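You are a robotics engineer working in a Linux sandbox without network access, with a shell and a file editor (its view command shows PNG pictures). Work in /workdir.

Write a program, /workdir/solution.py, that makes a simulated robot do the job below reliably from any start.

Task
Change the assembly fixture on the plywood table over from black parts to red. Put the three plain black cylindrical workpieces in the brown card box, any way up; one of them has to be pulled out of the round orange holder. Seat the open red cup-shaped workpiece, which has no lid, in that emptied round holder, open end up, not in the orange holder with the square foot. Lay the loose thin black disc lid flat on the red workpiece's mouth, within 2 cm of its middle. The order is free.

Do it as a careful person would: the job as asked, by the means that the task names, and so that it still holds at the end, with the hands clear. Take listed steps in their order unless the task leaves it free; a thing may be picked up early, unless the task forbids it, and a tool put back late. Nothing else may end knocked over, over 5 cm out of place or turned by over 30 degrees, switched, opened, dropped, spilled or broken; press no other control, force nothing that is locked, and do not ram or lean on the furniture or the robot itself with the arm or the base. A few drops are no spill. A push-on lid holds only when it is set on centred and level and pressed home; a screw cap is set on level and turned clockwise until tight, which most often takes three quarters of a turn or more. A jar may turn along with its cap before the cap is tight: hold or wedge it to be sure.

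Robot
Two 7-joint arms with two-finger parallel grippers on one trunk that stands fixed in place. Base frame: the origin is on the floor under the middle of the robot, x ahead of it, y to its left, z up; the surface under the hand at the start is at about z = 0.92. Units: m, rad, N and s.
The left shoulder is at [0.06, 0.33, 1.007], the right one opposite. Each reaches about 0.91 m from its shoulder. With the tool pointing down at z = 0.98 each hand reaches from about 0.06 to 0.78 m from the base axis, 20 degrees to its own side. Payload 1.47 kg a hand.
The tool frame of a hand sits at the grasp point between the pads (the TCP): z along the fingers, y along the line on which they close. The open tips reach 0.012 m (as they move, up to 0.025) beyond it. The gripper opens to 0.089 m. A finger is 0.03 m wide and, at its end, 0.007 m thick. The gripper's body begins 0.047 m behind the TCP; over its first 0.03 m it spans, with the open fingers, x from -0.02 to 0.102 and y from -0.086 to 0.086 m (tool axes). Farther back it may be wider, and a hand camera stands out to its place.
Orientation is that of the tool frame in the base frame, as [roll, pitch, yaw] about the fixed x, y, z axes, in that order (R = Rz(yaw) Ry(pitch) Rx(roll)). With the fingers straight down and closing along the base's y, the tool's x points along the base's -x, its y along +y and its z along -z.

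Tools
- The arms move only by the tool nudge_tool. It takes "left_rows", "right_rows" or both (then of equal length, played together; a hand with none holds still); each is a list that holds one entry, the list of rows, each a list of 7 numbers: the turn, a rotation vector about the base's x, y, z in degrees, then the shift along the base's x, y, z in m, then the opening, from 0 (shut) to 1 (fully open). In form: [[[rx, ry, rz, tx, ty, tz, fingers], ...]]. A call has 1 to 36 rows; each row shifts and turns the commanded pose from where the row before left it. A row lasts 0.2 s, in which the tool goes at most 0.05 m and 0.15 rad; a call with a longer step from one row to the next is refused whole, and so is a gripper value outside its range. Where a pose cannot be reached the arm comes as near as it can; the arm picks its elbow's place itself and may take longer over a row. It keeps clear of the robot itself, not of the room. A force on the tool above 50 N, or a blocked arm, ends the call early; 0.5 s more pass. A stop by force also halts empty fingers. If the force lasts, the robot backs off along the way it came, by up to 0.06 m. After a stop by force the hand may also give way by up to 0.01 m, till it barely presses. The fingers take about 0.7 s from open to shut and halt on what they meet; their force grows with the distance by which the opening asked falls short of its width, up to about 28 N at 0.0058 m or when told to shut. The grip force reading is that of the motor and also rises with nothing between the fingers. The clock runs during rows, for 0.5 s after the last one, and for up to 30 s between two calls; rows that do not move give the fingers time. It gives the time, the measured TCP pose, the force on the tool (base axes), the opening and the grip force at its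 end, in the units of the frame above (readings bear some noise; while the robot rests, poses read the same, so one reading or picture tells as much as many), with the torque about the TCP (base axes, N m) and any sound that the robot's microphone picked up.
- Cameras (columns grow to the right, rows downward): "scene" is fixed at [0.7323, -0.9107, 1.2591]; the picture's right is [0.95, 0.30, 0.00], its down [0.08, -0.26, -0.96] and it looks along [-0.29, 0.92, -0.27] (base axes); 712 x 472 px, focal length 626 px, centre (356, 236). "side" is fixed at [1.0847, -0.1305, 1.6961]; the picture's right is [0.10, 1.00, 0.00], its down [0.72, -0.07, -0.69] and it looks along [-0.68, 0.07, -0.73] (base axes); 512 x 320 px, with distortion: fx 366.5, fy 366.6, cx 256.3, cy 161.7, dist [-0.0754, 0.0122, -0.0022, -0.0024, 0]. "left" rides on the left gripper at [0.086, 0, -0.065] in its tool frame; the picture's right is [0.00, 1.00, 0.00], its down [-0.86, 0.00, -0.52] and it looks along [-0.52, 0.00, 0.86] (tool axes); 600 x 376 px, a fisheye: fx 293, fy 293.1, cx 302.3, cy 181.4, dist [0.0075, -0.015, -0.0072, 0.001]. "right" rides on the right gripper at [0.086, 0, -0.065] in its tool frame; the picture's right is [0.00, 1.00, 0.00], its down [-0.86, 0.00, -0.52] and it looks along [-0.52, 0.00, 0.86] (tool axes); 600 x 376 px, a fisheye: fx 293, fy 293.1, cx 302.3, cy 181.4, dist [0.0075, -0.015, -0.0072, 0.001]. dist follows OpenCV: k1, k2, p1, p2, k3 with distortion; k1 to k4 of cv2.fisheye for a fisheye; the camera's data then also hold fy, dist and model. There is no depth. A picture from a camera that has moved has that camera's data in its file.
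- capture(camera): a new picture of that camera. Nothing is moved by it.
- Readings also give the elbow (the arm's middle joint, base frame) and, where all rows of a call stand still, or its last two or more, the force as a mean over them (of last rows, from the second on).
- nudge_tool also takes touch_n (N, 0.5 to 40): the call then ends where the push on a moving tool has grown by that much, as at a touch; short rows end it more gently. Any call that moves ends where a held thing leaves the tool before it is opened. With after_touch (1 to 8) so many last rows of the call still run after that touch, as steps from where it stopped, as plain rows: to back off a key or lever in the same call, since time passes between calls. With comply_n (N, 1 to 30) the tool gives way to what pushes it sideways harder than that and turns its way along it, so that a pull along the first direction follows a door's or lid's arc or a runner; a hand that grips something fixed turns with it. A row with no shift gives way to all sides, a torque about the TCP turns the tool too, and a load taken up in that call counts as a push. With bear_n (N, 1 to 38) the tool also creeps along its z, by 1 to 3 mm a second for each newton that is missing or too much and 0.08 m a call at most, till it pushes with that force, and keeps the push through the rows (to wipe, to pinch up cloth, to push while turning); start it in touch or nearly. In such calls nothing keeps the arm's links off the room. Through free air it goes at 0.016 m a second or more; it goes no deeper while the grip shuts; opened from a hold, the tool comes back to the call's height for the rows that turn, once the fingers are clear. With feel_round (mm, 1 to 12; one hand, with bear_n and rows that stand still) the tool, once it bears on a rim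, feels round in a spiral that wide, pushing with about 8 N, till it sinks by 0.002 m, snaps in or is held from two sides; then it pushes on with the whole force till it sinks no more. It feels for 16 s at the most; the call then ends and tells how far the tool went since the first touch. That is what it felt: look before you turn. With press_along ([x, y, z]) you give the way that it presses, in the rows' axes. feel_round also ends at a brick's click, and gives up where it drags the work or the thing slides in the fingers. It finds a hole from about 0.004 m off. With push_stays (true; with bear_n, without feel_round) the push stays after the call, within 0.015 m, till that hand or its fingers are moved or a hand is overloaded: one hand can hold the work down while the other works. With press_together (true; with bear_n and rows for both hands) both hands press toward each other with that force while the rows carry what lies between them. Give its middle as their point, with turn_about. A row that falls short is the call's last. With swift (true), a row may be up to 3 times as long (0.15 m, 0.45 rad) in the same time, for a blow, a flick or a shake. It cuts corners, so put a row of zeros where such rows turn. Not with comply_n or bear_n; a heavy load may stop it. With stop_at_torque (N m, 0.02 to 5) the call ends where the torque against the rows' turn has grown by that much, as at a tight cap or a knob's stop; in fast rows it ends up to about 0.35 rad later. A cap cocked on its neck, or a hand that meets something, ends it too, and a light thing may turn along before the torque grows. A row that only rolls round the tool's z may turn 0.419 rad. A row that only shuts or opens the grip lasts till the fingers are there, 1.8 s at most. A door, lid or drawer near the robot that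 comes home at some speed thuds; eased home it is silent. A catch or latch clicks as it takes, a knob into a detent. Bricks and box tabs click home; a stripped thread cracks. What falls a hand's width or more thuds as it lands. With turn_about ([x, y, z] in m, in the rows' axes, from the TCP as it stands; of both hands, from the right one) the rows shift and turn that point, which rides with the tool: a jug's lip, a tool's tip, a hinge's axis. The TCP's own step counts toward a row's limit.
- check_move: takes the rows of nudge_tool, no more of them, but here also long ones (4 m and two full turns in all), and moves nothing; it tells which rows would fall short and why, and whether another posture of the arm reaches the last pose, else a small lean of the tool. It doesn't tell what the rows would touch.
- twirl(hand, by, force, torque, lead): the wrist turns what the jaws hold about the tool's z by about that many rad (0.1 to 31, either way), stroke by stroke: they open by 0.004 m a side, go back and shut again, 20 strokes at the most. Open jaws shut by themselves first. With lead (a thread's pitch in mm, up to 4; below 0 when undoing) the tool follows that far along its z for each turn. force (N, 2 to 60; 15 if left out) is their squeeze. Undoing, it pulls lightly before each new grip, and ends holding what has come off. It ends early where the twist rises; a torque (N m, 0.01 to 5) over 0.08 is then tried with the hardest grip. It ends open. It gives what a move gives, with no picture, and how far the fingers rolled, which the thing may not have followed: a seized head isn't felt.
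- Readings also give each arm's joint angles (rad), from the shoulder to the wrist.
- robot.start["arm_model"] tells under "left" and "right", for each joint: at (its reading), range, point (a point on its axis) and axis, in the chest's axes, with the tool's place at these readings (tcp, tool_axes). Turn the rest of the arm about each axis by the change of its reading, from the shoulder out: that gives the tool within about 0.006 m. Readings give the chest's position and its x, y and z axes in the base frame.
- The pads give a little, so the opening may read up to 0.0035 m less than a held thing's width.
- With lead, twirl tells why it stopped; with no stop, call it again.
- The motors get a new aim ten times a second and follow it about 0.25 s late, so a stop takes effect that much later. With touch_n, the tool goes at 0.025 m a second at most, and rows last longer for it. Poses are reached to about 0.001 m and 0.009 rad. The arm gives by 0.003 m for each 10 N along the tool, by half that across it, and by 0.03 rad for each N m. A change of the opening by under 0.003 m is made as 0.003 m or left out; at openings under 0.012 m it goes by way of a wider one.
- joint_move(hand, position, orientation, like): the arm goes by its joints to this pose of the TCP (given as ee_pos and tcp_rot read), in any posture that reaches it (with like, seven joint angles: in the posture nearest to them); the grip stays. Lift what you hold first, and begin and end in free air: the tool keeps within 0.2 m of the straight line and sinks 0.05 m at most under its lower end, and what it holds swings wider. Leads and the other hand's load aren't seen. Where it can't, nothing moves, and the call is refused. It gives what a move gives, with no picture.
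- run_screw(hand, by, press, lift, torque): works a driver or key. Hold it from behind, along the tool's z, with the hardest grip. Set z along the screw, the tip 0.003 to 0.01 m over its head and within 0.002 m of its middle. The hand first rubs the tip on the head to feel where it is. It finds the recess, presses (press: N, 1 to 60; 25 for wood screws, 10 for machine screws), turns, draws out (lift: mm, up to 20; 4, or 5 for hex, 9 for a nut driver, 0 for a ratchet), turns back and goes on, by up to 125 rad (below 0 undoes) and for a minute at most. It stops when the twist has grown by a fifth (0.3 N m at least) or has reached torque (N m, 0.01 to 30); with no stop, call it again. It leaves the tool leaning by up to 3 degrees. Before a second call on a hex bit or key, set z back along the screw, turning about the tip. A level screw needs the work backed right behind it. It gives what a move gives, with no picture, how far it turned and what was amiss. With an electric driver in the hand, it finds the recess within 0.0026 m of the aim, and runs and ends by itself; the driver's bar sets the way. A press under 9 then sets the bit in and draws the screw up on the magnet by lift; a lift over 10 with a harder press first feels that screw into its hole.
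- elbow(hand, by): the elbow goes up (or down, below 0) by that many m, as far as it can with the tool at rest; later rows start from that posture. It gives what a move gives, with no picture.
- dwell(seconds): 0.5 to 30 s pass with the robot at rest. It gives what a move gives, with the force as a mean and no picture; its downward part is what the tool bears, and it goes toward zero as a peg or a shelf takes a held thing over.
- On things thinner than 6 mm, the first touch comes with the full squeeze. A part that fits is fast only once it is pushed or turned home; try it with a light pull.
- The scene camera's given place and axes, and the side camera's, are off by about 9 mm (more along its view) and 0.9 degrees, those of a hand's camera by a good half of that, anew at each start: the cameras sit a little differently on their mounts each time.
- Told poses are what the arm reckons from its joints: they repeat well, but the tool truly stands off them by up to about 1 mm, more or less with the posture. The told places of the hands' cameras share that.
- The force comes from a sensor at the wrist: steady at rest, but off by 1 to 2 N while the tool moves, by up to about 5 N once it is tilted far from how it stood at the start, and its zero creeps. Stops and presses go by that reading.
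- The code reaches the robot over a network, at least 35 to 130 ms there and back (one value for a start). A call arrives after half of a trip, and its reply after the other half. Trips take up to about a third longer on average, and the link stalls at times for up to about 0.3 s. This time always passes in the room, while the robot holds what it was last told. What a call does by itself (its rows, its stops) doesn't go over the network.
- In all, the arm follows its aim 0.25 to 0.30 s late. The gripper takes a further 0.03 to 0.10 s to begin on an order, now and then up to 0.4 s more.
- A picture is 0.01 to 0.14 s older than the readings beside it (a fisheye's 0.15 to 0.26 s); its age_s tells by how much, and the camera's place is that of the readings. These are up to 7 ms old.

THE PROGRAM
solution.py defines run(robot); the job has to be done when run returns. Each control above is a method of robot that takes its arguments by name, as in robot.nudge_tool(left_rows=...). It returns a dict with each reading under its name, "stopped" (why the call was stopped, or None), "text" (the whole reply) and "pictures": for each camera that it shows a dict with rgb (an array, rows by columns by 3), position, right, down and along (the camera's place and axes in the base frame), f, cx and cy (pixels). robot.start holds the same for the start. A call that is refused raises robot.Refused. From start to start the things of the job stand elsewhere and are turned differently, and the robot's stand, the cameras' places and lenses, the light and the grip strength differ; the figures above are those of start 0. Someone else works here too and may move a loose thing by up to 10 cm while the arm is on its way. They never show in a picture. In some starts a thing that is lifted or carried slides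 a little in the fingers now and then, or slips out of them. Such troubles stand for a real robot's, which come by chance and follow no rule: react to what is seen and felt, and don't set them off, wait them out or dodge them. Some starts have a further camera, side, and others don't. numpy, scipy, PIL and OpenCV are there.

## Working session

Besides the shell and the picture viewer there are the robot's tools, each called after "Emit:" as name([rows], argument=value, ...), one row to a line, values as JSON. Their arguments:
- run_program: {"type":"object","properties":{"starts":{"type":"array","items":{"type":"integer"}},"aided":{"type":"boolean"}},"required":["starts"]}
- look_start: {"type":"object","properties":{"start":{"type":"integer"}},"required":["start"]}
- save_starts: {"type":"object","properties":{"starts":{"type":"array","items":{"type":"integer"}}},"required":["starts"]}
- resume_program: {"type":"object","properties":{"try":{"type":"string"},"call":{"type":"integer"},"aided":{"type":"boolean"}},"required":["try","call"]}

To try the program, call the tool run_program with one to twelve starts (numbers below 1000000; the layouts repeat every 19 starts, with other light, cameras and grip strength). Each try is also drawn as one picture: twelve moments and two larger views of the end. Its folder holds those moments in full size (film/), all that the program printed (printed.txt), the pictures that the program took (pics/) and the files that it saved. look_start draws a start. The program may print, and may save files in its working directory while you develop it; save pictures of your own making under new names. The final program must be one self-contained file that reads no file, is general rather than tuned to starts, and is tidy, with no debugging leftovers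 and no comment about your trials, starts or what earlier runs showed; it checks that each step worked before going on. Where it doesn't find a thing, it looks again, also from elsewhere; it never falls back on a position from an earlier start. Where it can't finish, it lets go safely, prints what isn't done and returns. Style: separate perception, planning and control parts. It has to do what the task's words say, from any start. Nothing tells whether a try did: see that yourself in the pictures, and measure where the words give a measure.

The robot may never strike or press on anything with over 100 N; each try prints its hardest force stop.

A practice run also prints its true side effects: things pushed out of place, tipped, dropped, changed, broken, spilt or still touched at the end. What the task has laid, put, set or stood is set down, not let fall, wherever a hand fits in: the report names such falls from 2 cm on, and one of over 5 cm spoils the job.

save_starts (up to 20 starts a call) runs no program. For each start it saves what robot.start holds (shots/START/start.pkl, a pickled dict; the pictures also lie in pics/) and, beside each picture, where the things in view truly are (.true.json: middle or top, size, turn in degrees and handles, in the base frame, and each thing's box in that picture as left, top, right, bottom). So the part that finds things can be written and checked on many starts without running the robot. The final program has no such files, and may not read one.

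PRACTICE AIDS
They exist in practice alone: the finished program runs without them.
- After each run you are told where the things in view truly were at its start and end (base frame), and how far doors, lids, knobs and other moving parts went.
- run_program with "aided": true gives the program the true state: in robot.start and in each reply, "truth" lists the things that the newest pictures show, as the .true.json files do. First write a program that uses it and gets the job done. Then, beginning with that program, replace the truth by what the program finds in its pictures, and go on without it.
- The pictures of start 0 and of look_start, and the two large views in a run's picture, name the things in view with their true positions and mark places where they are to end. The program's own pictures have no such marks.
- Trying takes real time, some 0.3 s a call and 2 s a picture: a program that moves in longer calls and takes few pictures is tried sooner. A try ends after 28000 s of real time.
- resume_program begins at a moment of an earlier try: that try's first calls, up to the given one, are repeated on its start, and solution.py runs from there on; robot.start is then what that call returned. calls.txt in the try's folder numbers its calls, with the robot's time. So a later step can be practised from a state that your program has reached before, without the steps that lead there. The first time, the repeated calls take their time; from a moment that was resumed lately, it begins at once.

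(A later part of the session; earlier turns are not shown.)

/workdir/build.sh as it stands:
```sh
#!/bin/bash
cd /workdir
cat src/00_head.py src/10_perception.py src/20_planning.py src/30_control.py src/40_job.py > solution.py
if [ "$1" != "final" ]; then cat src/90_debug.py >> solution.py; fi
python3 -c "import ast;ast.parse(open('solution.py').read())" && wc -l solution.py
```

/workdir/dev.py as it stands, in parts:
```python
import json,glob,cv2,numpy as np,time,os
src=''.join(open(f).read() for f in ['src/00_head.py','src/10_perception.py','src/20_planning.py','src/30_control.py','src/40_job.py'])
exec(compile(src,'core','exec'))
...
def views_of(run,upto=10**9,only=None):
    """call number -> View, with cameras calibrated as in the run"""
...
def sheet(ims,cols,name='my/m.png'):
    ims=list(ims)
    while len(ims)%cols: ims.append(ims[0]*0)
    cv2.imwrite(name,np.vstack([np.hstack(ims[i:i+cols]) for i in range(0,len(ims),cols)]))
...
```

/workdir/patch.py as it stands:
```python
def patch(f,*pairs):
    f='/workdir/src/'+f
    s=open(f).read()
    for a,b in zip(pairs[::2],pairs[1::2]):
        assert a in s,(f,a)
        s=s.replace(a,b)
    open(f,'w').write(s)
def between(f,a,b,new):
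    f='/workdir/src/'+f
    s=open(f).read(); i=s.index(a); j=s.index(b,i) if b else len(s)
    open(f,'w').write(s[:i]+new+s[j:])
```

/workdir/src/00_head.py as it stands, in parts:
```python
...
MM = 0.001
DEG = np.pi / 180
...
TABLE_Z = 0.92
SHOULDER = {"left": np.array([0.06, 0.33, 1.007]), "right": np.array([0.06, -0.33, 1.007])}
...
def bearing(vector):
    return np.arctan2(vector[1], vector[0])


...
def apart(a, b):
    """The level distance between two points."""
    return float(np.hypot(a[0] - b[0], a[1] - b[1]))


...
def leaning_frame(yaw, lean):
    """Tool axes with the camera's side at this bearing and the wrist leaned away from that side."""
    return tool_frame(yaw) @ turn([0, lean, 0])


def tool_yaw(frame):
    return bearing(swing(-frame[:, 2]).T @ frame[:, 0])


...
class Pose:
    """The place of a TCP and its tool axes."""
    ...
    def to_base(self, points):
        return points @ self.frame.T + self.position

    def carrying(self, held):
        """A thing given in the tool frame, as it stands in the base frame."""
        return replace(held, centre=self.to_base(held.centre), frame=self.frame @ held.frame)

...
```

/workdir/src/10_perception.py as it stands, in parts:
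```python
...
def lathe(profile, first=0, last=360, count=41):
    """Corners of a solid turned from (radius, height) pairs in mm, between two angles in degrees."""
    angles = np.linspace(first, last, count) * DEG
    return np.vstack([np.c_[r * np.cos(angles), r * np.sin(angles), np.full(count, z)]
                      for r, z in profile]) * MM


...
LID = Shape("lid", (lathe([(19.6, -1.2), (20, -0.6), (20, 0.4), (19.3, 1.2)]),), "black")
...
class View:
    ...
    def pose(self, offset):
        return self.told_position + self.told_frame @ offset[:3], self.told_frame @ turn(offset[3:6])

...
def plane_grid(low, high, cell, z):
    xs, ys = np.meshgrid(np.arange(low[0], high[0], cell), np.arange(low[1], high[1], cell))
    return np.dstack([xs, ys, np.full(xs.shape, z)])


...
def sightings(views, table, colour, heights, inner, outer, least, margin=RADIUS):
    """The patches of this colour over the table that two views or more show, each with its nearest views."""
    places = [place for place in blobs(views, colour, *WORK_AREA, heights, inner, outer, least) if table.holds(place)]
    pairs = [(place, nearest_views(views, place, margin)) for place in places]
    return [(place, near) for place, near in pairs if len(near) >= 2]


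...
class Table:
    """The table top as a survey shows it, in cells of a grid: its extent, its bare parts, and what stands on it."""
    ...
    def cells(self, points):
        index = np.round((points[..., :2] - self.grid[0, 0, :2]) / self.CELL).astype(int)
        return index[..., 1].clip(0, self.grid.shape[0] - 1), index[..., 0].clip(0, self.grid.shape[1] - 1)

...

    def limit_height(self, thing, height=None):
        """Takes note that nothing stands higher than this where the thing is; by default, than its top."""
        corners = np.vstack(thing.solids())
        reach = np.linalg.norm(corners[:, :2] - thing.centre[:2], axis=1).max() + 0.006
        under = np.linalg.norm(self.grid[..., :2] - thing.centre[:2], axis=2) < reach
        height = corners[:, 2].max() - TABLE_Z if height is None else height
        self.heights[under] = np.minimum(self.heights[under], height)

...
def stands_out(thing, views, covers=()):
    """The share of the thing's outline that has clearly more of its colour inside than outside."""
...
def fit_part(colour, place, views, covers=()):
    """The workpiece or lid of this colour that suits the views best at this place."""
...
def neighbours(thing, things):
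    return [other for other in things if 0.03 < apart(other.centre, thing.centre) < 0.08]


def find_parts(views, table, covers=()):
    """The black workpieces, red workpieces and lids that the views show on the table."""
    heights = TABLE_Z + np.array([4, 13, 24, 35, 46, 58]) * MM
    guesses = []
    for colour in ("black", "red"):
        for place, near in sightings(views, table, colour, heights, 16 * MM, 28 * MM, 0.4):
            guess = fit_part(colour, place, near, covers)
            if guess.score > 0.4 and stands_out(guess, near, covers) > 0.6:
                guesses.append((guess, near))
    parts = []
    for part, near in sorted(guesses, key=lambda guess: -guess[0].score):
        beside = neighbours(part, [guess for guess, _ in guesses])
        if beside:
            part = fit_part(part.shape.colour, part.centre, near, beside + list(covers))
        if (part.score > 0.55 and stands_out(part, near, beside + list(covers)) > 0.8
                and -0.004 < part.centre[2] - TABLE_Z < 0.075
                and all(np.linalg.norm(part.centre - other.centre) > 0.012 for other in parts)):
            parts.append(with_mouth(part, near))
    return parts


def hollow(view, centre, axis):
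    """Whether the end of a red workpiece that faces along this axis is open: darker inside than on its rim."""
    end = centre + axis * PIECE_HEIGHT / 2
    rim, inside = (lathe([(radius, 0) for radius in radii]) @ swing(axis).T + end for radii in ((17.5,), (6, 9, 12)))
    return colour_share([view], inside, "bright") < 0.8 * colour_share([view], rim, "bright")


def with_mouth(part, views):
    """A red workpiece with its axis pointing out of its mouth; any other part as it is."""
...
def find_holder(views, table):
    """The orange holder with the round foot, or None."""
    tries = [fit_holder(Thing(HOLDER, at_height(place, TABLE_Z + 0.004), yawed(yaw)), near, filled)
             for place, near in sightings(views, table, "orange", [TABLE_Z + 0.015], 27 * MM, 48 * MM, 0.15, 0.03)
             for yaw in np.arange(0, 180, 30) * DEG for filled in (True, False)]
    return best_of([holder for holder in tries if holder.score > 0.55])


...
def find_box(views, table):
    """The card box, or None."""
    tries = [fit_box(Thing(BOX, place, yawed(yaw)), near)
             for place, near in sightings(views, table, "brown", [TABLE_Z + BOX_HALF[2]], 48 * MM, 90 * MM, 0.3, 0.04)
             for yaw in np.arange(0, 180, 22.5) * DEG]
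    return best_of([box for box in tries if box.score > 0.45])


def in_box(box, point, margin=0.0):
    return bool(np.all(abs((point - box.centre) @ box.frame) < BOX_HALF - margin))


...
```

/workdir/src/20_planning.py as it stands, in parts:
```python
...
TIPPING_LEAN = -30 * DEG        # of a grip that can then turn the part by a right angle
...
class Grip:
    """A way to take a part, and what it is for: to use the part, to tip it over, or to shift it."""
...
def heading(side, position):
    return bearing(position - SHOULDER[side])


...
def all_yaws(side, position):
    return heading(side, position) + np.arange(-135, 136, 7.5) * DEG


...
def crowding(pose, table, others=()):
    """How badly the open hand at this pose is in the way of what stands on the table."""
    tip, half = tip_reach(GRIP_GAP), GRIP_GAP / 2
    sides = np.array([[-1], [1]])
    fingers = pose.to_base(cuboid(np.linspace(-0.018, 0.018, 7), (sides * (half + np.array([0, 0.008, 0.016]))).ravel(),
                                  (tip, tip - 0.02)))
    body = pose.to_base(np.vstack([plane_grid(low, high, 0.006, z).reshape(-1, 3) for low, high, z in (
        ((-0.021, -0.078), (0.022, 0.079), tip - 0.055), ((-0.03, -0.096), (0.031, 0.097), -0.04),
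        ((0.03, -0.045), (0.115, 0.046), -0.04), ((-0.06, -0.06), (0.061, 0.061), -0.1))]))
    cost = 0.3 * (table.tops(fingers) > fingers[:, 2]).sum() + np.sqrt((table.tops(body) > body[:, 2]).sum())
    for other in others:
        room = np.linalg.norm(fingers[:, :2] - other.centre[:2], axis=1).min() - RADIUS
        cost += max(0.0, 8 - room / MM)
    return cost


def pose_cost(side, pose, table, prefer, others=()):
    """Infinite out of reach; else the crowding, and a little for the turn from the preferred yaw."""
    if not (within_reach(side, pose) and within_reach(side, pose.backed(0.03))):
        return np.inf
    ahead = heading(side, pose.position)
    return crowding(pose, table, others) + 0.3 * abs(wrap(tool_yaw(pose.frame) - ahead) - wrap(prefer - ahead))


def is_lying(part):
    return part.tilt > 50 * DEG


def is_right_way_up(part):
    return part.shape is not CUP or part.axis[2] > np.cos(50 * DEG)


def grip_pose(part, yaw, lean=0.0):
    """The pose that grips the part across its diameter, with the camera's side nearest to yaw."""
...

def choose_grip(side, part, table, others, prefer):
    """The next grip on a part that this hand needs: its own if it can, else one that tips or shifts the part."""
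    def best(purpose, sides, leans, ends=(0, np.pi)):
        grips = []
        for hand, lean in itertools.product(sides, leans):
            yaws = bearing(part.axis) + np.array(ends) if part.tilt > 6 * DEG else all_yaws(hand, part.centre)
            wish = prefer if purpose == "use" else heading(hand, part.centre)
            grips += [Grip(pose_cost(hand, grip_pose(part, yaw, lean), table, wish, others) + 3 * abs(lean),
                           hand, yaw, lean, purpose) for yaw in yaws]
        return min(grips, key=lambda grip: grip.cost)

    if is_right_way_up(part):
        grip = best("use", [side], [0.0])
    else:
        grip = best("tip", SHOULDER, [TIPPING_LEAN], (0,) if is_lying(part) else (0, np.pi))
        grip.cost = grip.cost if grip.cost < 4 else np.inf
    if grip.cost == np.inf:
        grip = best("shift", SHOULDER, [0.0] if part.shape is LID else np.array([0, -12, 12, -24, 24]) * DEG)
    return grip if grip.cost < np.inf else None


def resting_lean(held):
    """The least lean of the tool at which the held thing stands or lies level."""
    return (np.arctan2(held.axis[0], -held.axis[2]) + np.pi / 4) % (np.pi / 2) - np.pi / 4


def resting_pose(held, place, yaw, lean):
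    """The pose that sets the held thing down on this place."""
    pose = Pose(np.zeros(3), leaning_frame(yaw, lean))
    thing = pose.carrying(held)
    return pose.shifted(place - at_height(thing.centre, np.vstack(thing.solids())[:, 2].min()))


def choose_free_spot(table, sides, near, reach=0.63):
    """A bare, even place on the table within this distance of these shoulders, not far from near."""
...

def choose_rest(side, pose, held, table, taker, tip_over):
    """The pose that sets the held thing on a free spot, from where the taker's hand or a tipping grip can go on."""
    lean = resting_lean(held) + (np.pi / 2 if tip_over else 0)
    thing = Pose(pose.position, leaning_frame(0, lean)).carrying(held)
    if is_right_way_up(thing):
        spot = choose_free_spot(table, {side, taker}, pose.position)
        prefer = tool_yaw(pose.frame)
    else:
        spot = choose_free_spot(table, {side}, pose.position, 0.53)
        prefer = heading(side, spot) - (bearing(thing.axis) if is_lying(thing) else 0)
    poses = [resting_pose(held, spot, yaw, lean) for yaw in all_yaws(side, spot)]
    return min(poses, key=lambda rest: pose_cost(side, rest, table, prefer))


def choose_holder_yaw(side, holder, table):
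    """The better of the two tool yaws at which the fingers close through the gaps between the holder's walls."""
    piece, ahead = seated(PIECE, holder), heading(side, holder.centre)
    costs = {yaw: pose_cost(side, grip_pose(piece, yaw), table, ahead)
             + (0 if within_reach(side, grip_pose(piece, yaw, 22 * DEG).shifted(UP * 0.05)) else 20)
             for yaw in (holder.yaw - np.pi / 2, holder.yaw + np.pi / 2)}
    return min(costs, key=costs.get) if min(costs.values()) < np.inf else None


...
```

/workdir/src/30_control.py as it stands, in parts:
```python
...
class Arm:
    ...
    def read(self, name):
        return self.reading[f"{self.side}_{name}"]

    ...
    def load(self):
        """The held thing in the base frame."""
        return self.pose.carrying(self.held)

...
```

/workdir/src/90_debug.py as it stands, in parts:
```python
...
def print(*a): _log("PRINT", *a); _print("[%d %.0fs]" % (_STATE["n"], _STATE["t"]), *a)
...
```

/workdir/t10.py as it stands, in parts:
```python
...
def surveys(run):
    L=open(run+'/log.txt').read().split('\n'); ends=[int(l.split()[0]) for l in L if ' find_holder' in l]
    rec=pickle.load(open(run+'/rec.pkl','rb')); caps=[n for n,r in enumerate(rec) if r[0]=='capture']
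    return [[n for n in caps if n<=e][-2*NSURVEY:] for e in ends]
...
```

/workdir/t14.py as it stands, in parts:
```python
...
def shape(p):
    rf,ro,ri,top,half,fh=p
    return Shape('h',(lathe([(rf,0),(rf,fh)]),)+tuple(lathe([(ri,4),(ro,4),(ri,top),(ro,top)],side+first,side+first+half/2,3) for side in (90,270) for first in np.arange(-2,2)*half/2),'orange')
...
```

```bash
cd /workdir && python3 - <<'E'
exec(open('patch.py').read())
patch('10_perception.py',
'''    def limit_height(self, thing, height=None):''','''    def bare_share(self, place):
        """How much of a ring round a part at this place is bare table."""
        return float((self.to_thing[self.cells(lathe([(34, 0), (42, 0), (50, 0)]) + place)] > 0).mean())

    def limit_height(self, thing, height=None):''')
E
cat > t24.py <<'E'
import os; os.environ['OMP_NUM_THREADS']=os.environ['OPENBLAS_NUM_THREADS']='1'
from t10 import *
from multiprocessing import Pool
cv2.setNumThreads(1)
def job(a):
    run,k,ns=a
    V=views_of(run,only=set(ns)); vs=[V[n] for n in ns]; T=Table(vs); b=find_box(vs,T); h=find_holder(vs,T)
    heights = TABLE_Z + np.array([4, 13, 24, 35, 46, 58]) * MM; out=[]
    for colour in ('black','red'):
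        for place,near in sightings(vs,T,colour,heights,16*MM,28*MM,0.4):
            g=fit_part(colour,place,near)
            if g.score>0.4 and not in_box(b,g.centre) and apart(g.centre,h.centre)>0.02:
                out.append((run[5:],k,g.shape.name[:3],(g.centre*1000).round(),g.tilt/DEG,g.score,stands_out(g,near),T.bare_share(g.centre)))
    return out
if __name__=='__main__':
    runs=sorted(sum((glob.glob('runs/'+a) for a in sys.argv[1:]),[]))
    with Pool(int(os.cpu_count())) as p:
        R=sum(p.map(job,[(run,k,ns) for run in runs for k,ns in enumerate(surveys(run))],chunksize=1),[])
    pickle.dump(R,open('my/guesses.pkl','wb'))
    R=[r for r in R if r[6]>0.6]; R.sort(key=lambda r:r[6]+r[7]); print(len(R))
    for r in R:
        if 1.24<r[6]+r[7]<1.68: print(*r[:4],'t%.0f s%.2f so%.2f bare%.2f sum%.2f'%(*r[4:],r[6]+r[7]))
E
time python3 t24.py '009*' '01*'
```

```text
326
011_start33 0 lid [757. 263. 962.] t3 s0.42 so0.68 bare0.56 sum1.24
009_start5 1 lid [760. 230. 956.] t9 s0.47 so0.69 bare0.55 sum1.25
010_start14 1 bla [769. 228. 946.] t27 s0.48 so0.74 bare0.51 sum1.25
010_start14 4 bla [783. 360. 946.] t23 s0.47 so0.75 bare0.50 sum1.25
013_start0 2 bla [768. 308. 957.] t19 s0.42 so0.65 bare0.60 sum1.25
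012_start2 1 bla [766. 228. 948.] t53 s0.47 so0.74 bare0.51 sum1.25
011_start36 1 lid [767. 307. 954.] t19 s0.47 so0.69 bare0.56 sum1.25
011_start33 1 bla [750. 219. 962.] t37 s0.48 so0.65 bare0.60 sum1.26
010_start10 0 lid [759. 276. 965.] t8 s0.41 so0.67 bare0.59 sum1.26
011_start35 1 lid [716. 342. 961.] t13 s0.42 so0.67 bare0.59 sum1.26
013_start0 1 lid [761. 226. 962.] t3 s0.42 so0.69 bare0.57 sum1.26
010_start14 2 lid [767. 332. 961.] t19 s0.41 so0.69 bare0.58 sum1.27
010_start9 1 bla [756. 336. 967.] t35 s0.49 so0.67 bare0.60 sum1.27
011_start22 0 lid [748. 315. 979.] t1 s0.45 so0.72 bare0.55 sum1.27
012_start1 2 lid [717. 344. 962.] t11 s0.42 so0.70 bare0.57 sum1.27
009_start5 0 lid [759. 251. 962.] t2 s0.43 so0.73 bare0.54 sum1.27
009_start7 0 lid [766. 341. 960.] t15 s0.44 so0.68 bare0.59 sum1.27
009_start9 1 bla [752. 345. 971.] t35 s0.45 so0.63 bare0.64 sum1.28
010_start13 1 lid [714. 312. 964.] t5 s0.42 so0.70 bare0.58 sum1.28
009_start8 0 lid [763. 308. 963.] t2 s0.43 so0.71 bare0.57 sum1.28
013_start0 2 lid [757. 207. 961.] t6 s0.47 so0.70 bare0.58 sum1.28
009_start9 0 lid [763. 345. 964.] t3 s0.42 so0.71 bare0.57 sum1.28
009_start10 0 lid [769. 343. 958.] t18 s0.41 so0.71 bare0.57 sum1.28
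010_start14 0 lid [764. 320. 961.] t13 s0.41 so0.69 bare0.59 sum1.29
009_start5 1 bla [762. 334. 961.] t25 s0.42 so0.66 bare0.63 sum1.29
010_start18 1 lid [752. 207. 963.] t8 s0.41 so0.70 bare0.60 sum1.30
011_start33 1 lid [750. 253. 965.] t6 s0.44 so0.71 bare0.60 sum1.31
010_start10 0 lid [763. 309. 963.] t5 s0.42 so0.73 bare0.58 sum1.31
010_start15 0 lid [756. 203. 965.] t3 s0.41 so0.72 bare0.59 sum1.31
010_start18 1 bla [758. 295. 966.] t32 s0.48 so0.67 bare0.64 sum1.31
010_start9 0 lid [761. 344. 966.] t4 s0.43 so0.73 bare0.59 sum1.31
010_start12 0 lid [756. 250. 964.] t4 s0.44 so0.73 bare0.59 sum1.32
010_start9 0 lid [757. 311. 966.] t2 s0.41 so0.72 bare0.59 sum1.32
010_start15 1 lid [755. 206. 964.] t5 s0.48 so0.73 bare0.59 sum1.33
010_start17 1 lid [752. 254. 963.] t8 s0.44 so0.73 bare0.61 sum1.34
012_start2 1 bla [760. 336. 963.] t23 s0.45 so0.70 bare0.64 sum1.34
009_start5 1 lid [746. 269. 973.] t10 s0.40 so0.68 bare0.67 sum1.34
010_start15 1 lid [749.  97. 960.] t13 s0.42 so0.70 bare0.64 sum1.35
013_start3 2 bla [748. 324. 975.] t35 s0.41 so0.66 bare0.69 sum1.35
010_start17 0 lid [752. 239. 966.] t6 s0.43 so0.76 bare0.61 sum1.37
010_start10 1 lid [743. 250. 976.] t9 s0.43 so0.70 bare0.67 sum1.37
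010_start9 0 lid [745. 220. 971.] t12 s0.45 so0.73 bare0.64 sum1.37
013_start0 2 lid [750.  97. 958.] t13 s0.44 so0.71 bare0.67 sum1.38
009_start8 0 lid [750. 245. 971.] t10 s0.40 so0.75 bare0.63 sum1.38
013_start3 1 lid [751. 243. 969.] t9 s0.48 so0.77 bare0.61 sum1.38
010_start9 0 lid [752. 361. 978.] t17 s0.42 so0.71 bare0.68 sum1.39
012_start2 0 lid [747. 275. 979.] t11 s0.47 so0.71 bare0.69 sum1.41
010_start17 1 lid [748. 316. 970.] t17 s0.43 so0.70 bare0.72 sum1.41
010_start18 1 lid [746.  98. 960.] t16 s0.49 so0.75 bare0.68 sum1.43
010_start9 0 lid [740. 285. 982.] t6 s0.41 so0.72 bare0.72 sum1.44
011_start35 1 lid [698. 288. 979.] t6 s0.43 so0.76 bare0.68 sum1.44
011_start19 0 lid [752. 294. 978.] t14 s0.41 so0.70 bare0.74 sum1.44
011_start19 0 lid [742. 234. 987.] t10 s0.40 so0.75 bare0.70 sum1.45
010_start9 1 lid [748. 368. 977.] t23 s0.43 so0.72 bare0.73 sum1.45
010_start11 0 lid [739. 187. 984.] t9 s0.41 so0.73 bare0.74 sum1.47
013_start3 1 lid [748. 327. 979.] t8 s0.41 so0.75 bare0.72 sum1.47
011_start22 0 lid [744. 354. 986.] t14 s0.42 so0.63 bare0.85 sum1.48
013_start0 2 lid [742. 244. 979.] t6 s0.41 so0.73 bare0.76 sum1.48
011_start36 1 lid [735. 236. 979.] t10 s0.44 so0.73 bare0.80 sum1.54
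009_start9 1 lid [727. 229. 986.] t5 s0.41 so0.72 bare0.82 sum1.54
012_start2 1 lid [743. 311. 979.] t12 s0.43 so0.72 bare0.83 sum1.55
010_start15 1 lid [738. 253. 983.] t11 s0.43 so0.76 bare0.84 sum1.59
011_start35 0 bla [374. 193. 932.] t0 s0.81 so0.79 bare0.80 sum1.59
011_start20 0 bla [373. 197. 932.] t0 s0.87 so0.83 bare0.79 sum1.62
012_start2 1 lid [733. 238. 984.] t3 s0.43 so0.77 bare0.85 sum1.62
012_start1 1 bla [374. 196. 931.] t0 s0.82 so0.82 bare0.81 sum1.63
010_start16 0 bla [375. 196. 932.] t0 s0.91 so0.83 bare0.82 sum1.65
012_start1 0 bla [374. 196. 931.] t0 s0.83 so0.84 bare0.81 sum1.65
010_start13 0 bla [373. 197. 931.] t0 s0.84 so0.85 bare0.81 sum1.66
011_start35 0 bla [400. 157. 932.] t0 s0.83 so0.83 bare0.83 sum1.66
012_start1 1 bla [400. 161. 932.] t0 s0.82 so0.83 bare0.83 sum1.66
011_start32 0 bla [372. 193. 931.] t0 s0.84 so0.84 bare0.82 sum1.66
011_start36 0 bla [449. 161. 932.] t0 s0.87 so0.85 bare0.82 sum1.67
009_start5 0 bla [450. 159. 932.] t0 s0.83 so0.84 bare0.83 sum1.67
009_start10 0 bla [451. 162. 932.] t0 s0.87 so0.84 bare0.83 sum1.67
011_start36 0 bla [424. 197. 932.] t0 s0.88 so0.86 bare0.81 sum1.67
009_start7 0 bla [450. 159. 933.] t0 s0.84 so0.85 bare0.83 sum1.68
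011_start19 0 bla [424. 147. 932.] t0 s0.87 so0.86 bare0.82 sum1.68
011_start33 0 bla [448. 159. 932.] t0 s0.84 so0.85 bare0.83 sum1.68
010_start10 0 bla [451. 161. 932.] t0 s0.86 so0.85 bare0.83 sum1.68
013_start0 0 bla [424. 144. 932.] t0 s0.85 so0.86 bare0.82 sum1.68
010_start12 0 bla [447. 158. 933.] t0 s0.85 so0.84 bare0.84 sum1.68
real	3m22.423s
user	6m19.006s
sys	0m17.159s
```

```bash
cd /workdir && python3 - <<'E'
import pickle,numpy as np
R=pickle.load(open('my/guesses.pkl','rb'))
false=lambda r: r[2]!='red' and r[3][0]>690 and r[3][1]>60
F=[r for r in R if false(r)]; T=[r for r in R if not false(r) and r[6]>0.6]
p=lambda r:print(' ',*r[:4],'t%.0f s%.2f so%.2f bare%.2f prod%.2f'%(*r[4:],r[5]*r[6]*r[7]))
print(len(F),len(T))
for name,key in (('score',lambda r:r[5]),('so',lambda r:r[6]),('s*so',lambda r:r[5]*r[6]),('prod',lambda r:r[5]*r[6]*r[7])):
    print(name,'false top'); [p(r) for r in sorted([f for f in F if f[6]>0.6],key=key)[-3:]]
    print(name,'true low'); [p(r) for r in sorted(T,key=key)[:6]]
E
```

```text
176 201
score false top
  010_start14 4 bla [767. 228. 948.] t29 s0.51 so0.72 bare0.50 prod0.19
  011_start36 0 lid [787. 359. 953.] t21 s0.53 so0.63 bare0.49 prod0.16
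  010_start10 1 bla [770. 229. 946.] t32 s0.55 so0.74 bare0.49 prod0.20
score true low
  012_start1 2 bla [496. 629. 924.] t28 s0.42 so0.61 bare0.33 prod0.08
  010_start18 1 lid [373. 541. 955.] t6 s0.44 so0.61 bare0.54 prod0.14
  010_start9 1 lid [419. 615. 926.] t20 s0.45 so0.60 bare0.46 prod0.13
  010_start13 1 bla [470. 625. 928.] t32 s0.50 so0.67 bare0.37 prod0.13
  012_start1 2 bla [470. 626. 925.] t30 s0.51 so0.65 bare0.35 prod0.12
  013_start3 2 bla [506. 625. 927.] t29 s0.51 so0.66 bare0.35 prod0.12
so false top
  010_start17 0 lid [752. 239. 966.] t6 s0.43 so0.76 bare0.61 prod0.20
  012_start2 1 lid [733. 238. 984.] t3 s0.43 so0.77 bare0.85 prod0.29
  013_start3 1 lid [751. 243. 969.] t9 s0.48 so0.77 bare0.61 prod0.22
so true low
  010_start9 1 lid [419. 615. 926.] t20 s0.45 so0.60 bare0.46 prod0.13
  012_start1 2 bla [496. 629. 924.] t28 s0.42 so0.61 bare0.33 prod0.08
  010_start18 1 lid [373. 541. 955.] t6 s0.44 so0.61 bare0.54 prod0.14
  011_start35 1 bla [470. 624. 923.] t32 s0.55 so0.61 bare0.33 prod0.11
  010_start9 1 bla [519. 631. 922.] t32 s0.56 so0.62 bare0.32 prod0.11
  012_start2 1 bla [505. 627. 924.] t32 s0.56 so0.62 bare0.34 prod0.12
s*so false top
  010_start14 4 bla [767. 228. 948.] t29 s0.51 so0.72 bare0.50 prod0.19
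  010_start10 1 bla [784. 361. 947.] t28 s0.50 so0.75 bare0.48 prod0.18
  010_start10 1 bla [770. 229. 946.] t32 s0.55 so0.74 bare0.49 prod0.20
s*so true low
  012_start1 2 bla [496. 629. 924.] t28 s0.42 so0.61 bare0.33 prod0.08
  010_start18 1 lid [373. 541. 955.] t6 s0.44 so0.61 bare0.54 prod0.14
  010_start9 1 lid [419. 615. 926.] t20 s0.45 so0.60 bare0.46 prod0.13
  012_start1 2 bla [470. 626. 925.] t30 s0.51 so0.65 bare0.35 prod0.12
  010_start13 1 bla [470. 625. 928.] t32 s0.50 so0.67 bare0.37 prod0.13
  011_start35 1 bla [470. 624. 923.] t32 s0.55 so0.61 bare0.33 prod0.11
prod false top
  012_start2 1 lid [743. 311. 979.] t12 s0.43 so0.72 bare0.83 prod0.26
  010_start15 1 lid [738. 253. 983.] t11 s0.43 so0.76 bare0.84 prod0.27
  012_start2 1 lid [733. 238. 984.] t3 s0.43 so0.77 bare0.85 prod0.29
prod true low
  012_start1 2 bla [496. 629. 924.] t28 s0.42 so0.61 bare0.33 prod0.08
  010_start9 1 bla [519. 631. 922.] t32 s0.56 so0.62 bare0.32 prod0.11
  011_start35 1 bla [470. 624. 923.] t32 s0.55 so0.61 bare0.33 prod0.11
  012_start1 2 bla [470. 626. 925.] t30 s0.51 so0.65 bare0.35 prod0.12
  013_start3 2 bla [506. 625. 927.] t29 s0.51 so0.66 bare0.35 prod0.12
  010_start17 1 bla [502. 627. 920.] t36 s0.58 so0.65 bare0.32 prod0.12
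```

```bash
cd /workdir && python3 - <<'E'
import pickle,numpy as np
R=pickle.load(open('my/guesses.pkl','rb'))
p=lambda r:print(' ',*r[:4],'t%.0f s%.2f so%.2f bare%.2f prod%.2f'%(*r[4:],r[5]*r[6]*r[7]))
key=lambda r:r[5]*r[6]*r[7]
for r in sorted(R,key=key):
    if 0.255<key(r)<0.56: p(r)
E
```

```text
  011_start36 1 lid [735. 236. 979.] t10 s0.44 so0.73 bare0.80 prod0.26
  012_start2 1 lid [743. 311. 979.] t12 s0.43 so0.72 bare0.83 prod0.26
  010_start15 1 lid [738. 253. 983.] t11 s0.43 so0.76 bare0.84 prod0.27
  012_start2 1 lid [733. 238. 984.] t3 s0.43 so0.77 bare0.85 prod0.29
  010_start15 0 bla [450. 109. 933.] t0 s0.57 so0.88 bare0.83 prod0.42
  010_start18 0 bla [448. 109. 933.] t6 s0.62 so0.87 bare0.84 prod0.45
  011_start35 0 bla [374. 193. 932.] t0 s0.81 so0.79 bare0.80 prod0.51
  012_start1 1 bla [374. 196. 931.] t0 s0.82 so0.82 bare0.81 prod0.54
  009_start9 0 bla [448. 162. 932.] t0 s0.77 so0.85 bare0.84 prod0.55
  013_start0 0 bla [449. 109. 933.] t0 s0.77 so0.87 bare0.83 prod0.55
  013_start0 1 bla [450. 109. 932.] t0 s0.76 so0.88 bare0.83 prod0.56
  010_start17 0 bla [449. 158. 933.] t0 s0.78 so0.85 bare0.84 prod0.56
  010_start9 0 bla [447. 162. 932.] t0 s0.77 so0.86 bare0.85 prod0.56
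```

```bash
cd /workdir && python3 - <<'E'
exec(open('patch.py').read())
between('10_perception.py','def find_parts(','def hollow(','''def find_parts(views, table):
    """The black workpieces, red workpieces and lids that the views show on the table.

    A first guess has to fit, to stand out and to have bare table round it; parts that crowd each other are then
    fitted again without the stretches of outline that they share.
    """
    heights = TABLE_Z + np.array([4, 13, 24, 35, 46, 58]) * MM
    guesses = []
    for colour in ("black", "red"):
        for place, near in sightings(views, table, colour, heights, 16 * MM, 28 * MM, 0.4):
            guess = fit_part(colour, place, near)
            if guess.score * stands_out(guess, near) * table.bare_share(guess.centre) > 0.33:
                guesses.append((guess, near))
    parts = []
    for part, near in sorted(guesses, key=lambda guess: -guess[0].score):
        beside = neighbours(part, [guess for guess, _ in guesses])
        if beside:
            part = fit_part(part.shape.colour, part.centre, near, beside)
        if (part.score > 0.55 and stands_out(part, near, beside) > 0.78 and -0.004 < part.centre[2] - TABLE_Z < 0.075
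                and all(np.linalg.norm(part.centre - other.centre) > 0.012 for other in parts)):
            parts.append(with_mouth(part, near))
    return parts


''')
between('20_planning.py','def choose_grip(','def resting_lean(','''def best_grip(part, table, others, purpose, sides, leans, prefer=None):
    """The cheapest grip on the part by one of these hands, at one of these leans."""
    ends = np.array([0] if purpose == "tip" and is_lying(part) else [0, np.pi])
    grips = []
    for side, lean in itertools.product(sides, leans):
        yaws = bearing(part.axis) + ends if part.tilt > 6 * DEG else all_yaws(side, part.centre)
        wish = heading(side, part.centre) if prefer is None else prefer
        grips += [Grip(pose_cost(side, grip_pose(part, yaw, lean), table, wish, others) + 3 * abs(lean),
                       side, yaw, lean, purpose) for yaw in yaws]
    return min(grips, key=lambda grip: grip.cost)


def choose_grip(side, part, table, others, prefer):
    """The next grip on a part that this hand needs: its own if it can, else one that tips or shifts the part."""
    if is_right_way_up(part):
        grip, limit = best_grip(part, table, others, "use", [side], [0.0], prefer), np.inf
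    else:
        grip, limit = best_grip(part, table, others, "tip", SHOULDER, [TIPPING_LEAN]), 4
    if grip.cost >= limit:
        leans = [0.0] if part.shape is LID else np.array([0, -12, 12, -24, 24]) * DEG
        grip = best_grip(part, table, others, "shift", SHOULDER, leans)
    return grip if grip.cost < np.inf else None


''')
between('20_planning.py','def choose_rest(','def choose_holder_yaw(','''def choose_rest(side, pose, held, table, taker, tip_over):
    """The pose that sets the held thing on a free spot, from where the taker's hand or a tipping grip can go on."""
    lean = resting_lean(held) + (np.pi / 2 if tip_over else 0)
    if is_right_way_up(Pose(pose.position, leaning_frame(0, lean)).carrying(held)):
        spot = choose_free_spot(table, {side, taker}, pose.position)
        poses = [resting_pose(held, spot, yaw, lean) for yaw in all_yaws(side, spot)]
        return min(poses, key=lambda rest: pose_cost(side, rest, table, tool_yaw(pose.frame)))

    def cost(rest):
        tipping = best_grip(rest.carrying(held), table, (), "tip", [side], [TIPPING_LEAN])
        return pose_cost(side, rest, table, tool_yaw(pose.frame)) + min(tipping.cost, 10)

    # Crosswise to the arm, the wrist can lean both ways without going out of reach.
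    twists = np.array([-115, -90, -65, 65, 90, 115]) * DEG
    spots = [choose_free_spot(table, {side}, pose.position, reach) for reach in (0.47, 0.54)]
    return min((resting_pose(held, spot, heading(side, spot) + twist, lean) for spot in spots for twist in twists),
               key=cost)


''')
patch('20_planning.py','''    body = pose.to_base(np.vstack([plane_grid(low, high, 0.006, z).reshape(-1, 3) for low, high, z in (
        ((-0.021, -0.078), (0.022, 0.079), tip - 0.055), ((-0.03, -0.096), (0.031, 0.097), -0.04),
        ((0.03, -0.045), (0.115, 0.046), -0.04), ((-0.06, -0.06), (0.061, 0.061), -0.1))]))
''','''    slices = [((-0.021, -0.078), (0.022, 0.079), tip - 0.055), ((-0.03, -0.096), (0.031, 0.097), -0.04),
              ((0.03, -0.045), (0.115, 0.046), -0.04)] + [((-0.06, -0.06), (0.061, 0.061), z) for z in (-0.1, -0.15, -0.2)]
    body = pose.to_base(np.vstack([plane_grid(low, high, 0.006, z).reshape(-1, 3) for low, high, z in slices]))
''','''              ((0.03, -0.045), (0.115, 0.046), -0.04)] + [((-0.06, -0.06), (0.061, 0.061), z) for z in (-0.1, -0.15, -0.2)]
''','''              ((0.03, -0.045), (0.115, 0.046), -0.04)]
    slices += [((-0.06, -0.06), (0.061, 0.061), z) for z in (-0.1, -0.15, -0.2)]
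''')
E
sed -i "s/    print(len(R))/    print(len(R)); import collections; C=collections.defaultdict(list); [C[r['run'][5:],r['k']].append(r['shape'][0]) for r in R]; print(' '.join('%s:%d=%s'%(k[0].replace('start',''),k[1],''.join(sorted(v))) for k,v in C.items()))/" t23.py; time python3 t23.py '009*' '01*'
```

```text
190
009_10:0=bblr 009_5:0=bblr 009_5:1=lr 009_6:0=bblr 009_7:0=bbblr 009_8:0=bblr 009_9:0=bblr 009_9:1=l 010_10:0=bblr 010_10:1=lr 010_11:0=bblr 010_12:0=bblr 010_13:0=bblr 010_13:1=bbblr 010_14:0=bblr 010_14:1=bl 010_14:2=b 010_14:3=bl 010_14:4=bll 010_15:0=bblr 010_15:1=lr 010_16:0=bblr 010_16:1=bblr 010_17:0=bblr 010_17:1=bbblr 010_18:0=bblr 010_18:1=bblr 010_9:0=bblr 010_9:1=bblr 011_19:0=bblr 011_20:0=bblr 011_21:0=bblr 011_22:0=bblr 011_32:0=bblr 011_33:0=bblr 011_33:1=blr 011_35:0=bblr 011_35:1=lr 011_36:0=bbblr 011_36:1=bblr 012_1:0=bblr 012_1:1=bblr 012_1:2=blr 012_1:3=lr 012_1:4=lr 012_2:0=bblr 012_2:1=bbblr 013_0:0=bblr 013_0:1=bblr 013_0:2=lr 013_3:0=bblr 013_3:1=bblr 013_3:2=lr 013_3:3=lr
009_start7 0 bla [ 699. -170.  941.] t0 s0.58 so0.81 free0.96
009_start9 1 lid [617. -35. 929.] t3 s0.64 so1.00 free1.00
010_start13 1 lid [ 533. -146.  953.] t19 s0.76 so1.00 free0.87
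010_start13 1 bla [ 624. -437.  931.] t0 s0.71 so1.00 free1.00
010_start14 1 lid [ 698. -166.  961.] t5 s0.73 so0.82 free0.86
010_start14 3 lid [ 697. -165.  963.] t6 s0.73 so0.82 free0.93
010_start14 4 lid [ 699. -166.  961.] t5 s0.73 so0.82 free0.89
010_start14 4 lid [ 690. -164.  973.] t5 s0.55 so0.88 free0.84
010_start15 0 bla [450. 109. 933.] t0 s0.65 so0.98 free0.83
010_start18 0 red [545. 125. 932.] t0 s0.74 so0.97 free1.00
010_start18 0 bla [448. 109. 933.] t5 s0.67 so0.98 free0.84
010_start18 1 bla [499. -57. 946.] t90 s0.61 so0.99 free0.93
011_start36 0 bla [ 695. -169.  944.] t5 s0.63 so0.78 free0.93
012_start2 1 bla [ 695. -166.  946.] t5 s0.60 so0.79 free0.89
013_start3 2 red [570. 181. 939.] t90 s0.76 so1.00 free1.00
least free of good ones [0.73, 0.78, 0.79, 0.8, 0.8, 0.81, 0.81, 0.81, 0.81, 0.81, 0.81, 0.81, 0.82, 0.82, 0.82, 0.82, 0.82, 0.82, 0.82, 0.83]
real	2m49.299s
user	5m19.383s
sys	0m15.429s
```

```bash
cd /workdir && ./build.sh && cat src/91_tip.py >> solution.py && echo "_TIMES = 2; _TWIST = 0.0; ROUNDS = 7" >> solution.py
```

```text
1547 solution.py
```

Emit:
run_program(starts=[3,7])

```text
start 3: the program ran to its end; ended at 547 s after 340 calls; force stops 0; side effects: none; picture: runs/014_start3/film.png
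truly, at the start (base frame, m): workpiece middle [0.423, 0.196, 0.933], turned 0.0 degrees; card box top [0.595, -0.312, 0.922], turned 21.0 degrees; workpiece middle [0.449, 0.16, 0.933], turned 50.0 degrees; workpiece middle [0.695, -0.168, 0.944], turned 0.0 degrees; workpiece middle [0.721, 0.273, 0.932], turned 146.0 degrees; round holder top [0.695, -0.168, 0.932], turned 0.0 degrees; workpiece lid middle [0.582, -0.146, 0.953], turned 140.0 degrees; steep ramp block middle [0.472, -0.069, 0.944], turned -52.0 degrees; shallow ramp block middle [0.581, -0.15, 0.942], turned 140.0 degrees; card box middle [0.595, -0.312, 0.95], turned 21.0 degrees; fixture board middle [0.619, -0.076, 0.923], turned 0.0 degrees
truly, at the end (base frame, m): workpiece middle [0.591, -0.288, 0.936], turned -2.0 degrees; card box top [0.595, -0.312, 0.922], turned 21.0 degrees; workpiece middle [0.565, -0.324, 0.936], turned 49.0 degrees; workpiece middle [0.609, -0.329, 0.936], turned 23.0 degrees; workpiece middle [0.695, -0.168, 0.944], turned -101.0 degrees; round holder top [0.695, -0.168, 0.932], turned 0.0 degrees; workpiece lid middle [0.695, -0.168, 0.959], turned -90.0 degrees; card box middle [0.595, -0.312, 0.95], turned 21.0 degrees; shallow ramp block middle [0.581, -0.15, 0.942], turned 140.0 degrees; teach pendant raise button middle [0.815, 0.363, 0.967], slid to -0.0 (shut 0.0, open 0.003); teach pendant power button middle [0.811, 0.323, 0.967], slid to -0.0 (shut 0.0, open 0.003); teach pendant stop button middle [0.805, 0.271, 0.981], slid to 0.0 (shut 0.0, open 0.008); round holder middle [0.695, -0.168, 0.949], turned 4.0 degrees; teach pendant lower button middle [0.799, 0.219, 0.967], slid to -0.0 (shut 0.0, open 0.003); steep ramp block middle [0.472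, -0.069, 0.944], turned -52.0 degrees
truly, parts that move: teach pendant raise button slides from 0 (shut) to 3 (open) mm: -0 at the start, -0 to -0 on the way, -0 at the end; teach pendant power button slides from 0 (shut) to 3 (open) mm: -0 at the start, -0 to -0 on the way, -0 at the end; teach pendant stop button slides from 0 (shut) to 8 (open) mm: 0 at the start, 0 to 0 on the way, 0 at the end; teach pendant lower button slides from 0 (shut) to 3 (open) mm: -0 at the start, -0 to -0 on the way, -0 at the end
[46 80s] Setback: the red workpiece is not where it was.
[107 180s] laid over: red w[579.3 218.7 939.4] tilt90.2@145 yaw54.6 s0.93
[126 213s] laid over: red w[578.2 222.5 943.1] tilt179.7@5 yaw110.8 s0.86
[340 547s] Done.

start 7: the program ran to its end; ended at 478 s after 295 calls; force stops 0; side effects: none; picture: runs/014_start7/film.png
truly, at the start (base frame, m): workpiece middle [0.423, 0.196, 0.933], turned 0.0 degrees; card box top [0.595, -0.312, 0.922], turned 21.0 degrees; workpiece middle [0.449, 0.16, 0.933], turned 50.0 degrees; workpiece middle [0.695, -0.168, 0.944], turned 0.0 degrees; workpiece middle [0.726, 0.224, 0.932], turned 95.0 degrees; round holder top [0.695, -0.168, 0.932], turned 0.0 degrees; workpiece lid middle [0.582, -0.146, 0.953], turned 140.0 degrees; steep ramp block middle [0.472, -0.069, 0.944], turned -52.0 degrees; fixture board middle [0.619, -0.076, 0.923], turned 0.0 degrees; shallow ramp block middle [0.581, -0.15, 0.942], turned 140.0 degrees; card box middle [0.595, -0.312, 0.95], turned 21.0 degrees
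truly, at the end (base frame, m): workpiece middle [0.592, -0.289, 0.936], turned -4.0 degrees; card box top [0.595, -0.312, 0.922], turned 21.0 degrees; workpiece middle [0.565, -0.325, 0.936], turned 50.0 degrees; workpiece middle [0.609, -0.329, 0.936], turned 23.0 degrees; workpiece middle [0.696, -0.168, 0.944], turned -47.0 degrees; round holder top [0.695, -0.168, 0.932], turned 0.0 degrees; workpiece lid middle [0.696, -0.168, 0.959], turned -92.0 degrees; card box middle [0.595, -0.312, 0.95], turned 21.0 degrees; shallow ramp block middle [0.58, -0.151, 0.942], turned 140.0 degrees; teach pendant raise button middle [0.815, 0.363, 0.967], slid to -0.0 (shut 0.0, open 0.003); teach pendant power button middle [0.811, 0.323, 0.967], slid to -0.0 (shut 0.0, open 0.003); teach pendant stop button middle [0.805, 0.271, 0.981], slid to 0.0 (shut 0.0, open 0.008); round holder middle [0.695, -0.168, 0.949], turned 4.0 degrees; steep ramp block middle [0.474, -0.073, 0.944], turned -55.0 degrees; teach pendant lower button middle [0.799, 0.219, 0.967], slid to -0.0 (shut 0.0, open 0.003)
truly, parts that move: teach pendant raise button slides from 0 (shut) to 3 (open) mm: -0 at the start, -0 to -0 on the way, -0 at the end; teach pendant power button slides from 0 (shut) to 3 (open) mm: -0 at the start, -0 to -0 on the way, -0 at the end; teach pendant stop button slides from 0 (shut) to 8 (open) mm: 0 at the start, 0 to 0 on the way, 0 at the end; teach pendant lower button slides from 0 (shut) to 3 (open) mm: -0 at the start, -0 to -0 on the way, -0 at the end
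[58 103s] laid over: red w[581.5 240.3 938.7] tilt90.4@148 yaw56.9 s0.98
[80 139s] laid over: red w[581.8 240.7 941.4] tilt179.7@165 yaw115.2 s0.85
[295 478s] Done.
```

```bash
cd /workdir && awk '$1>=180' runs/014_start7/log.txt | grep -E "choose_grip|with_mouth|choose_rest|PRINT|find_parts|True|SOUND|carry_h" | cut -c1-200 | head -30; python3 - <<'E'
import pickle,numpy as np
rec=pickle.load(open('/workdir/runs/014_start7/rec.pkl','rb'))
for i,(n,k,r) in enumerate(rec):
    for s in ('left','right'):
        if s+'_rows' in k and np.linalg.norm(np.array(r[s+'_ee_pos'])[:2]-[0.472,-0.069])<0.17 and r[s+'_ee_pos'][2]<1.04: print(i,s,r[s+'_ee_pos'],r[s+'_tcp_rot'],r[s+'_ft_force'])
E
```

```text
180 297.4 r feel [ 1.1  0.2 12.6] -> True F [-0.1  0.   0.5] T [  0.   0. -10.] gap 39.6 P[ 565.  -325.6  960.2] black[ 0.7  0.6 24.1] tilt179.5@153 yaw21.4 s0.92
185 303.3 choose_grip Grip(left tip yaw-32 lean-30 cost1.7)
190 312.4 with_mouth red w[581.1 239.2 932.1] tilt180.0@-90 yaw0.0 s0.98
190 312.4 choose_grip Grip(left tip yaw13 lean-30 cost1.7)
199 324.7 choose_rest P[490.7 271.9 948.5]
199 324.7 carry_height 1.030
203 336.2 l feel [ 0.2 -0.2 12.8] -> True F [0.1 0.3 1. ] T [-40. -30.   0.] gap 39.3 P[490.9 271.7 949.3] red w[ 3.1  0.6 22.6] tilt29.8@-0 yaw14.5 s0.98
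205 338.6 choose_grip Grip(left tip yaw110 lean-30 cost2.2)
210 347.4 with_mouth red w[476.9 289.9 939.9] tilt89.8@110 yaw19.5 s0.79
210 347.4 choose_grip Grip(left tip yaw110 lean-30 cost3.6)
219 359.6 choose_rest P[523.2  71.5 948. ]
219 359.6 carry_height 1.030
223 370.9 l feel [-0.  -0.9 12.1] -> True F [0.5 0.6 0.7] T [-40.  60.   0.] gap 38.7 P[523.2  70.6 948.1] red w[-5.6  0.  21. ] tilt120.3@0 yaw100.3 s0.79
225 373.3 choose_grip Grip(right use yaw86 lean0 cost0.0)
232 389.0 with_mouth red w[534.2  83.2 932.8] tilt0.0@0 yaw0.0 s0.95
232 389.0 choose_grip Grip(right use yaw86 lean0 cost0.0)
241 400.2 carry_height 1.030
244 404.2 carry_height 1.030
253 418.5 r feel [ 0.5  0.4 13.2] -> True F [ 0.4 -0.8  0.4] T [80. 70.  0.] gap 39.3 P[ 696.9 -169.3  968.1] red w[ 0.1  0.4 23.3] tilt179.9@-39 yaw86.0 s0.95
260 426.9 choose_grip Grip(right use yaw319 lean0 cost1.9)
264 432.6 with_mouth lid[ 582.3 -147.1  954.3] tilt18.3@139 yaw1.0 s0.91
264 432.6 choose_grip Grip(right use yaw319 lean0 cost1.9)
273 443.3 carry_height 1.030
276 448.9 carry_height 1.030
284 463.2 r feel [ 0.4 -0.6 12.3] -> True F [ 0.6 -1.   0.5] T [120.  70.   0.] gap 40.0 P[ 696.5 -169.2  981.6] lid[ 0.2  0.5 21.5] tilt179.8@-175 yaw-40.4 s0.91
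295 478.4 PRINT Done.
221 left [0.5226, 0.0709, 1.0302] [-3.134, -1.048, 0.948] [0.2, 0.3, 0.0]
222 left [0.523, 0.0711, 0.9559] [-3.135, -1.045, 0.948] [0.7, 0.5, 0.4]
223 left [0.5232, 0.0706, 0.9481] [-3.137, -1.045, 0.96] [0.5, 0.6, 0.7]
224 left [0.5232, 0.0707, 0.9481] [-3.137, -1.045, 0.96] [0.5, 0.5, 0.2]
225 left [0.5081, 0.0496, 0.9632] [-3.138, -1.044, 0.96] [0.1, 0.2, 0.3]
234 right [0.5341, 0.0826, 0.98] [-3.14, -0.002, 1.501] [0.4, -0.5, -0.2]
236 right [0.5339, 0.083, 0.956] [-3.14, -0.002, 1.501] [0.3, -0.2, 0.0]
237 right [0.5338, 0.083, 0.9561] [-3.14, -0.002, 1.501] [0.5, -0.2, 0.1]
238 right [0.5338, 0.083, 0.9561] [-3.14, -0.002, 1.501] [0.3, -0.3, 0.1]
240 right [0.5337, 0.0825, 0.9801] [-3.14, -0.002, 1.501] [0.6, -0.1, -0.2]
242 right [0.534, 0.0828, 1.0297] [-3.14, -0.002, 1.501] [0.6, -0.4, -0.1]
266 right [0.5717, -0.1376, 0.9974] [3.141, -0.323, -0.714] [0.6, -0.3, -0.8]
268 right [0.5772, -0.1425, 0.9745] [3.141, -0.323, -0.716] [0.9, -0.1, -0.8]
269 right [0.5774, -0.1423, 0.9747] [-3.142, -0.316, -0.714] [0.2, 0.2, 0.7]
270 right [0.5773, -0.1424, 0.9747] [-3.142, -0.316, -0.714] [0.7, 0.4, 1.0]
272 right [0.577, -0.1419, 0.9987] [3.14, -0.316, -0.714] [0.9, -0.2, -1.1]
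274 right [0.5778, -0.1419, 1.0296] [3.14, -0.316, -0.714] [0.8, -0.3, -0.8]
```

```bash
cd /workdir && cat > t25.py <<'E'
from t10 import *
ims=[]
for a in sys.argv[1:]:
    run,k=a.split(':'); run='runs/'+run; ns=surveys(run)[int(k)]
    V=views_of(run,only=set(ns)); vs=[V[n] for n in ns]; T=Table(vs)
    o=lambda m:cv2.cvtColor(np.ascontiguousarray(m.astype(np.uint8).T[::-1,::-1]),cv2.COLOR_GRAY2BGR)
    ims+=[o(T.heights*1800),o(np.minimum(T.to_mark,0.035)*7000)]
sheet(ims,2)
E
python3 t25.py 014_start7:1 011_start20:0 011_start21:0
```

```text
(no output)
```

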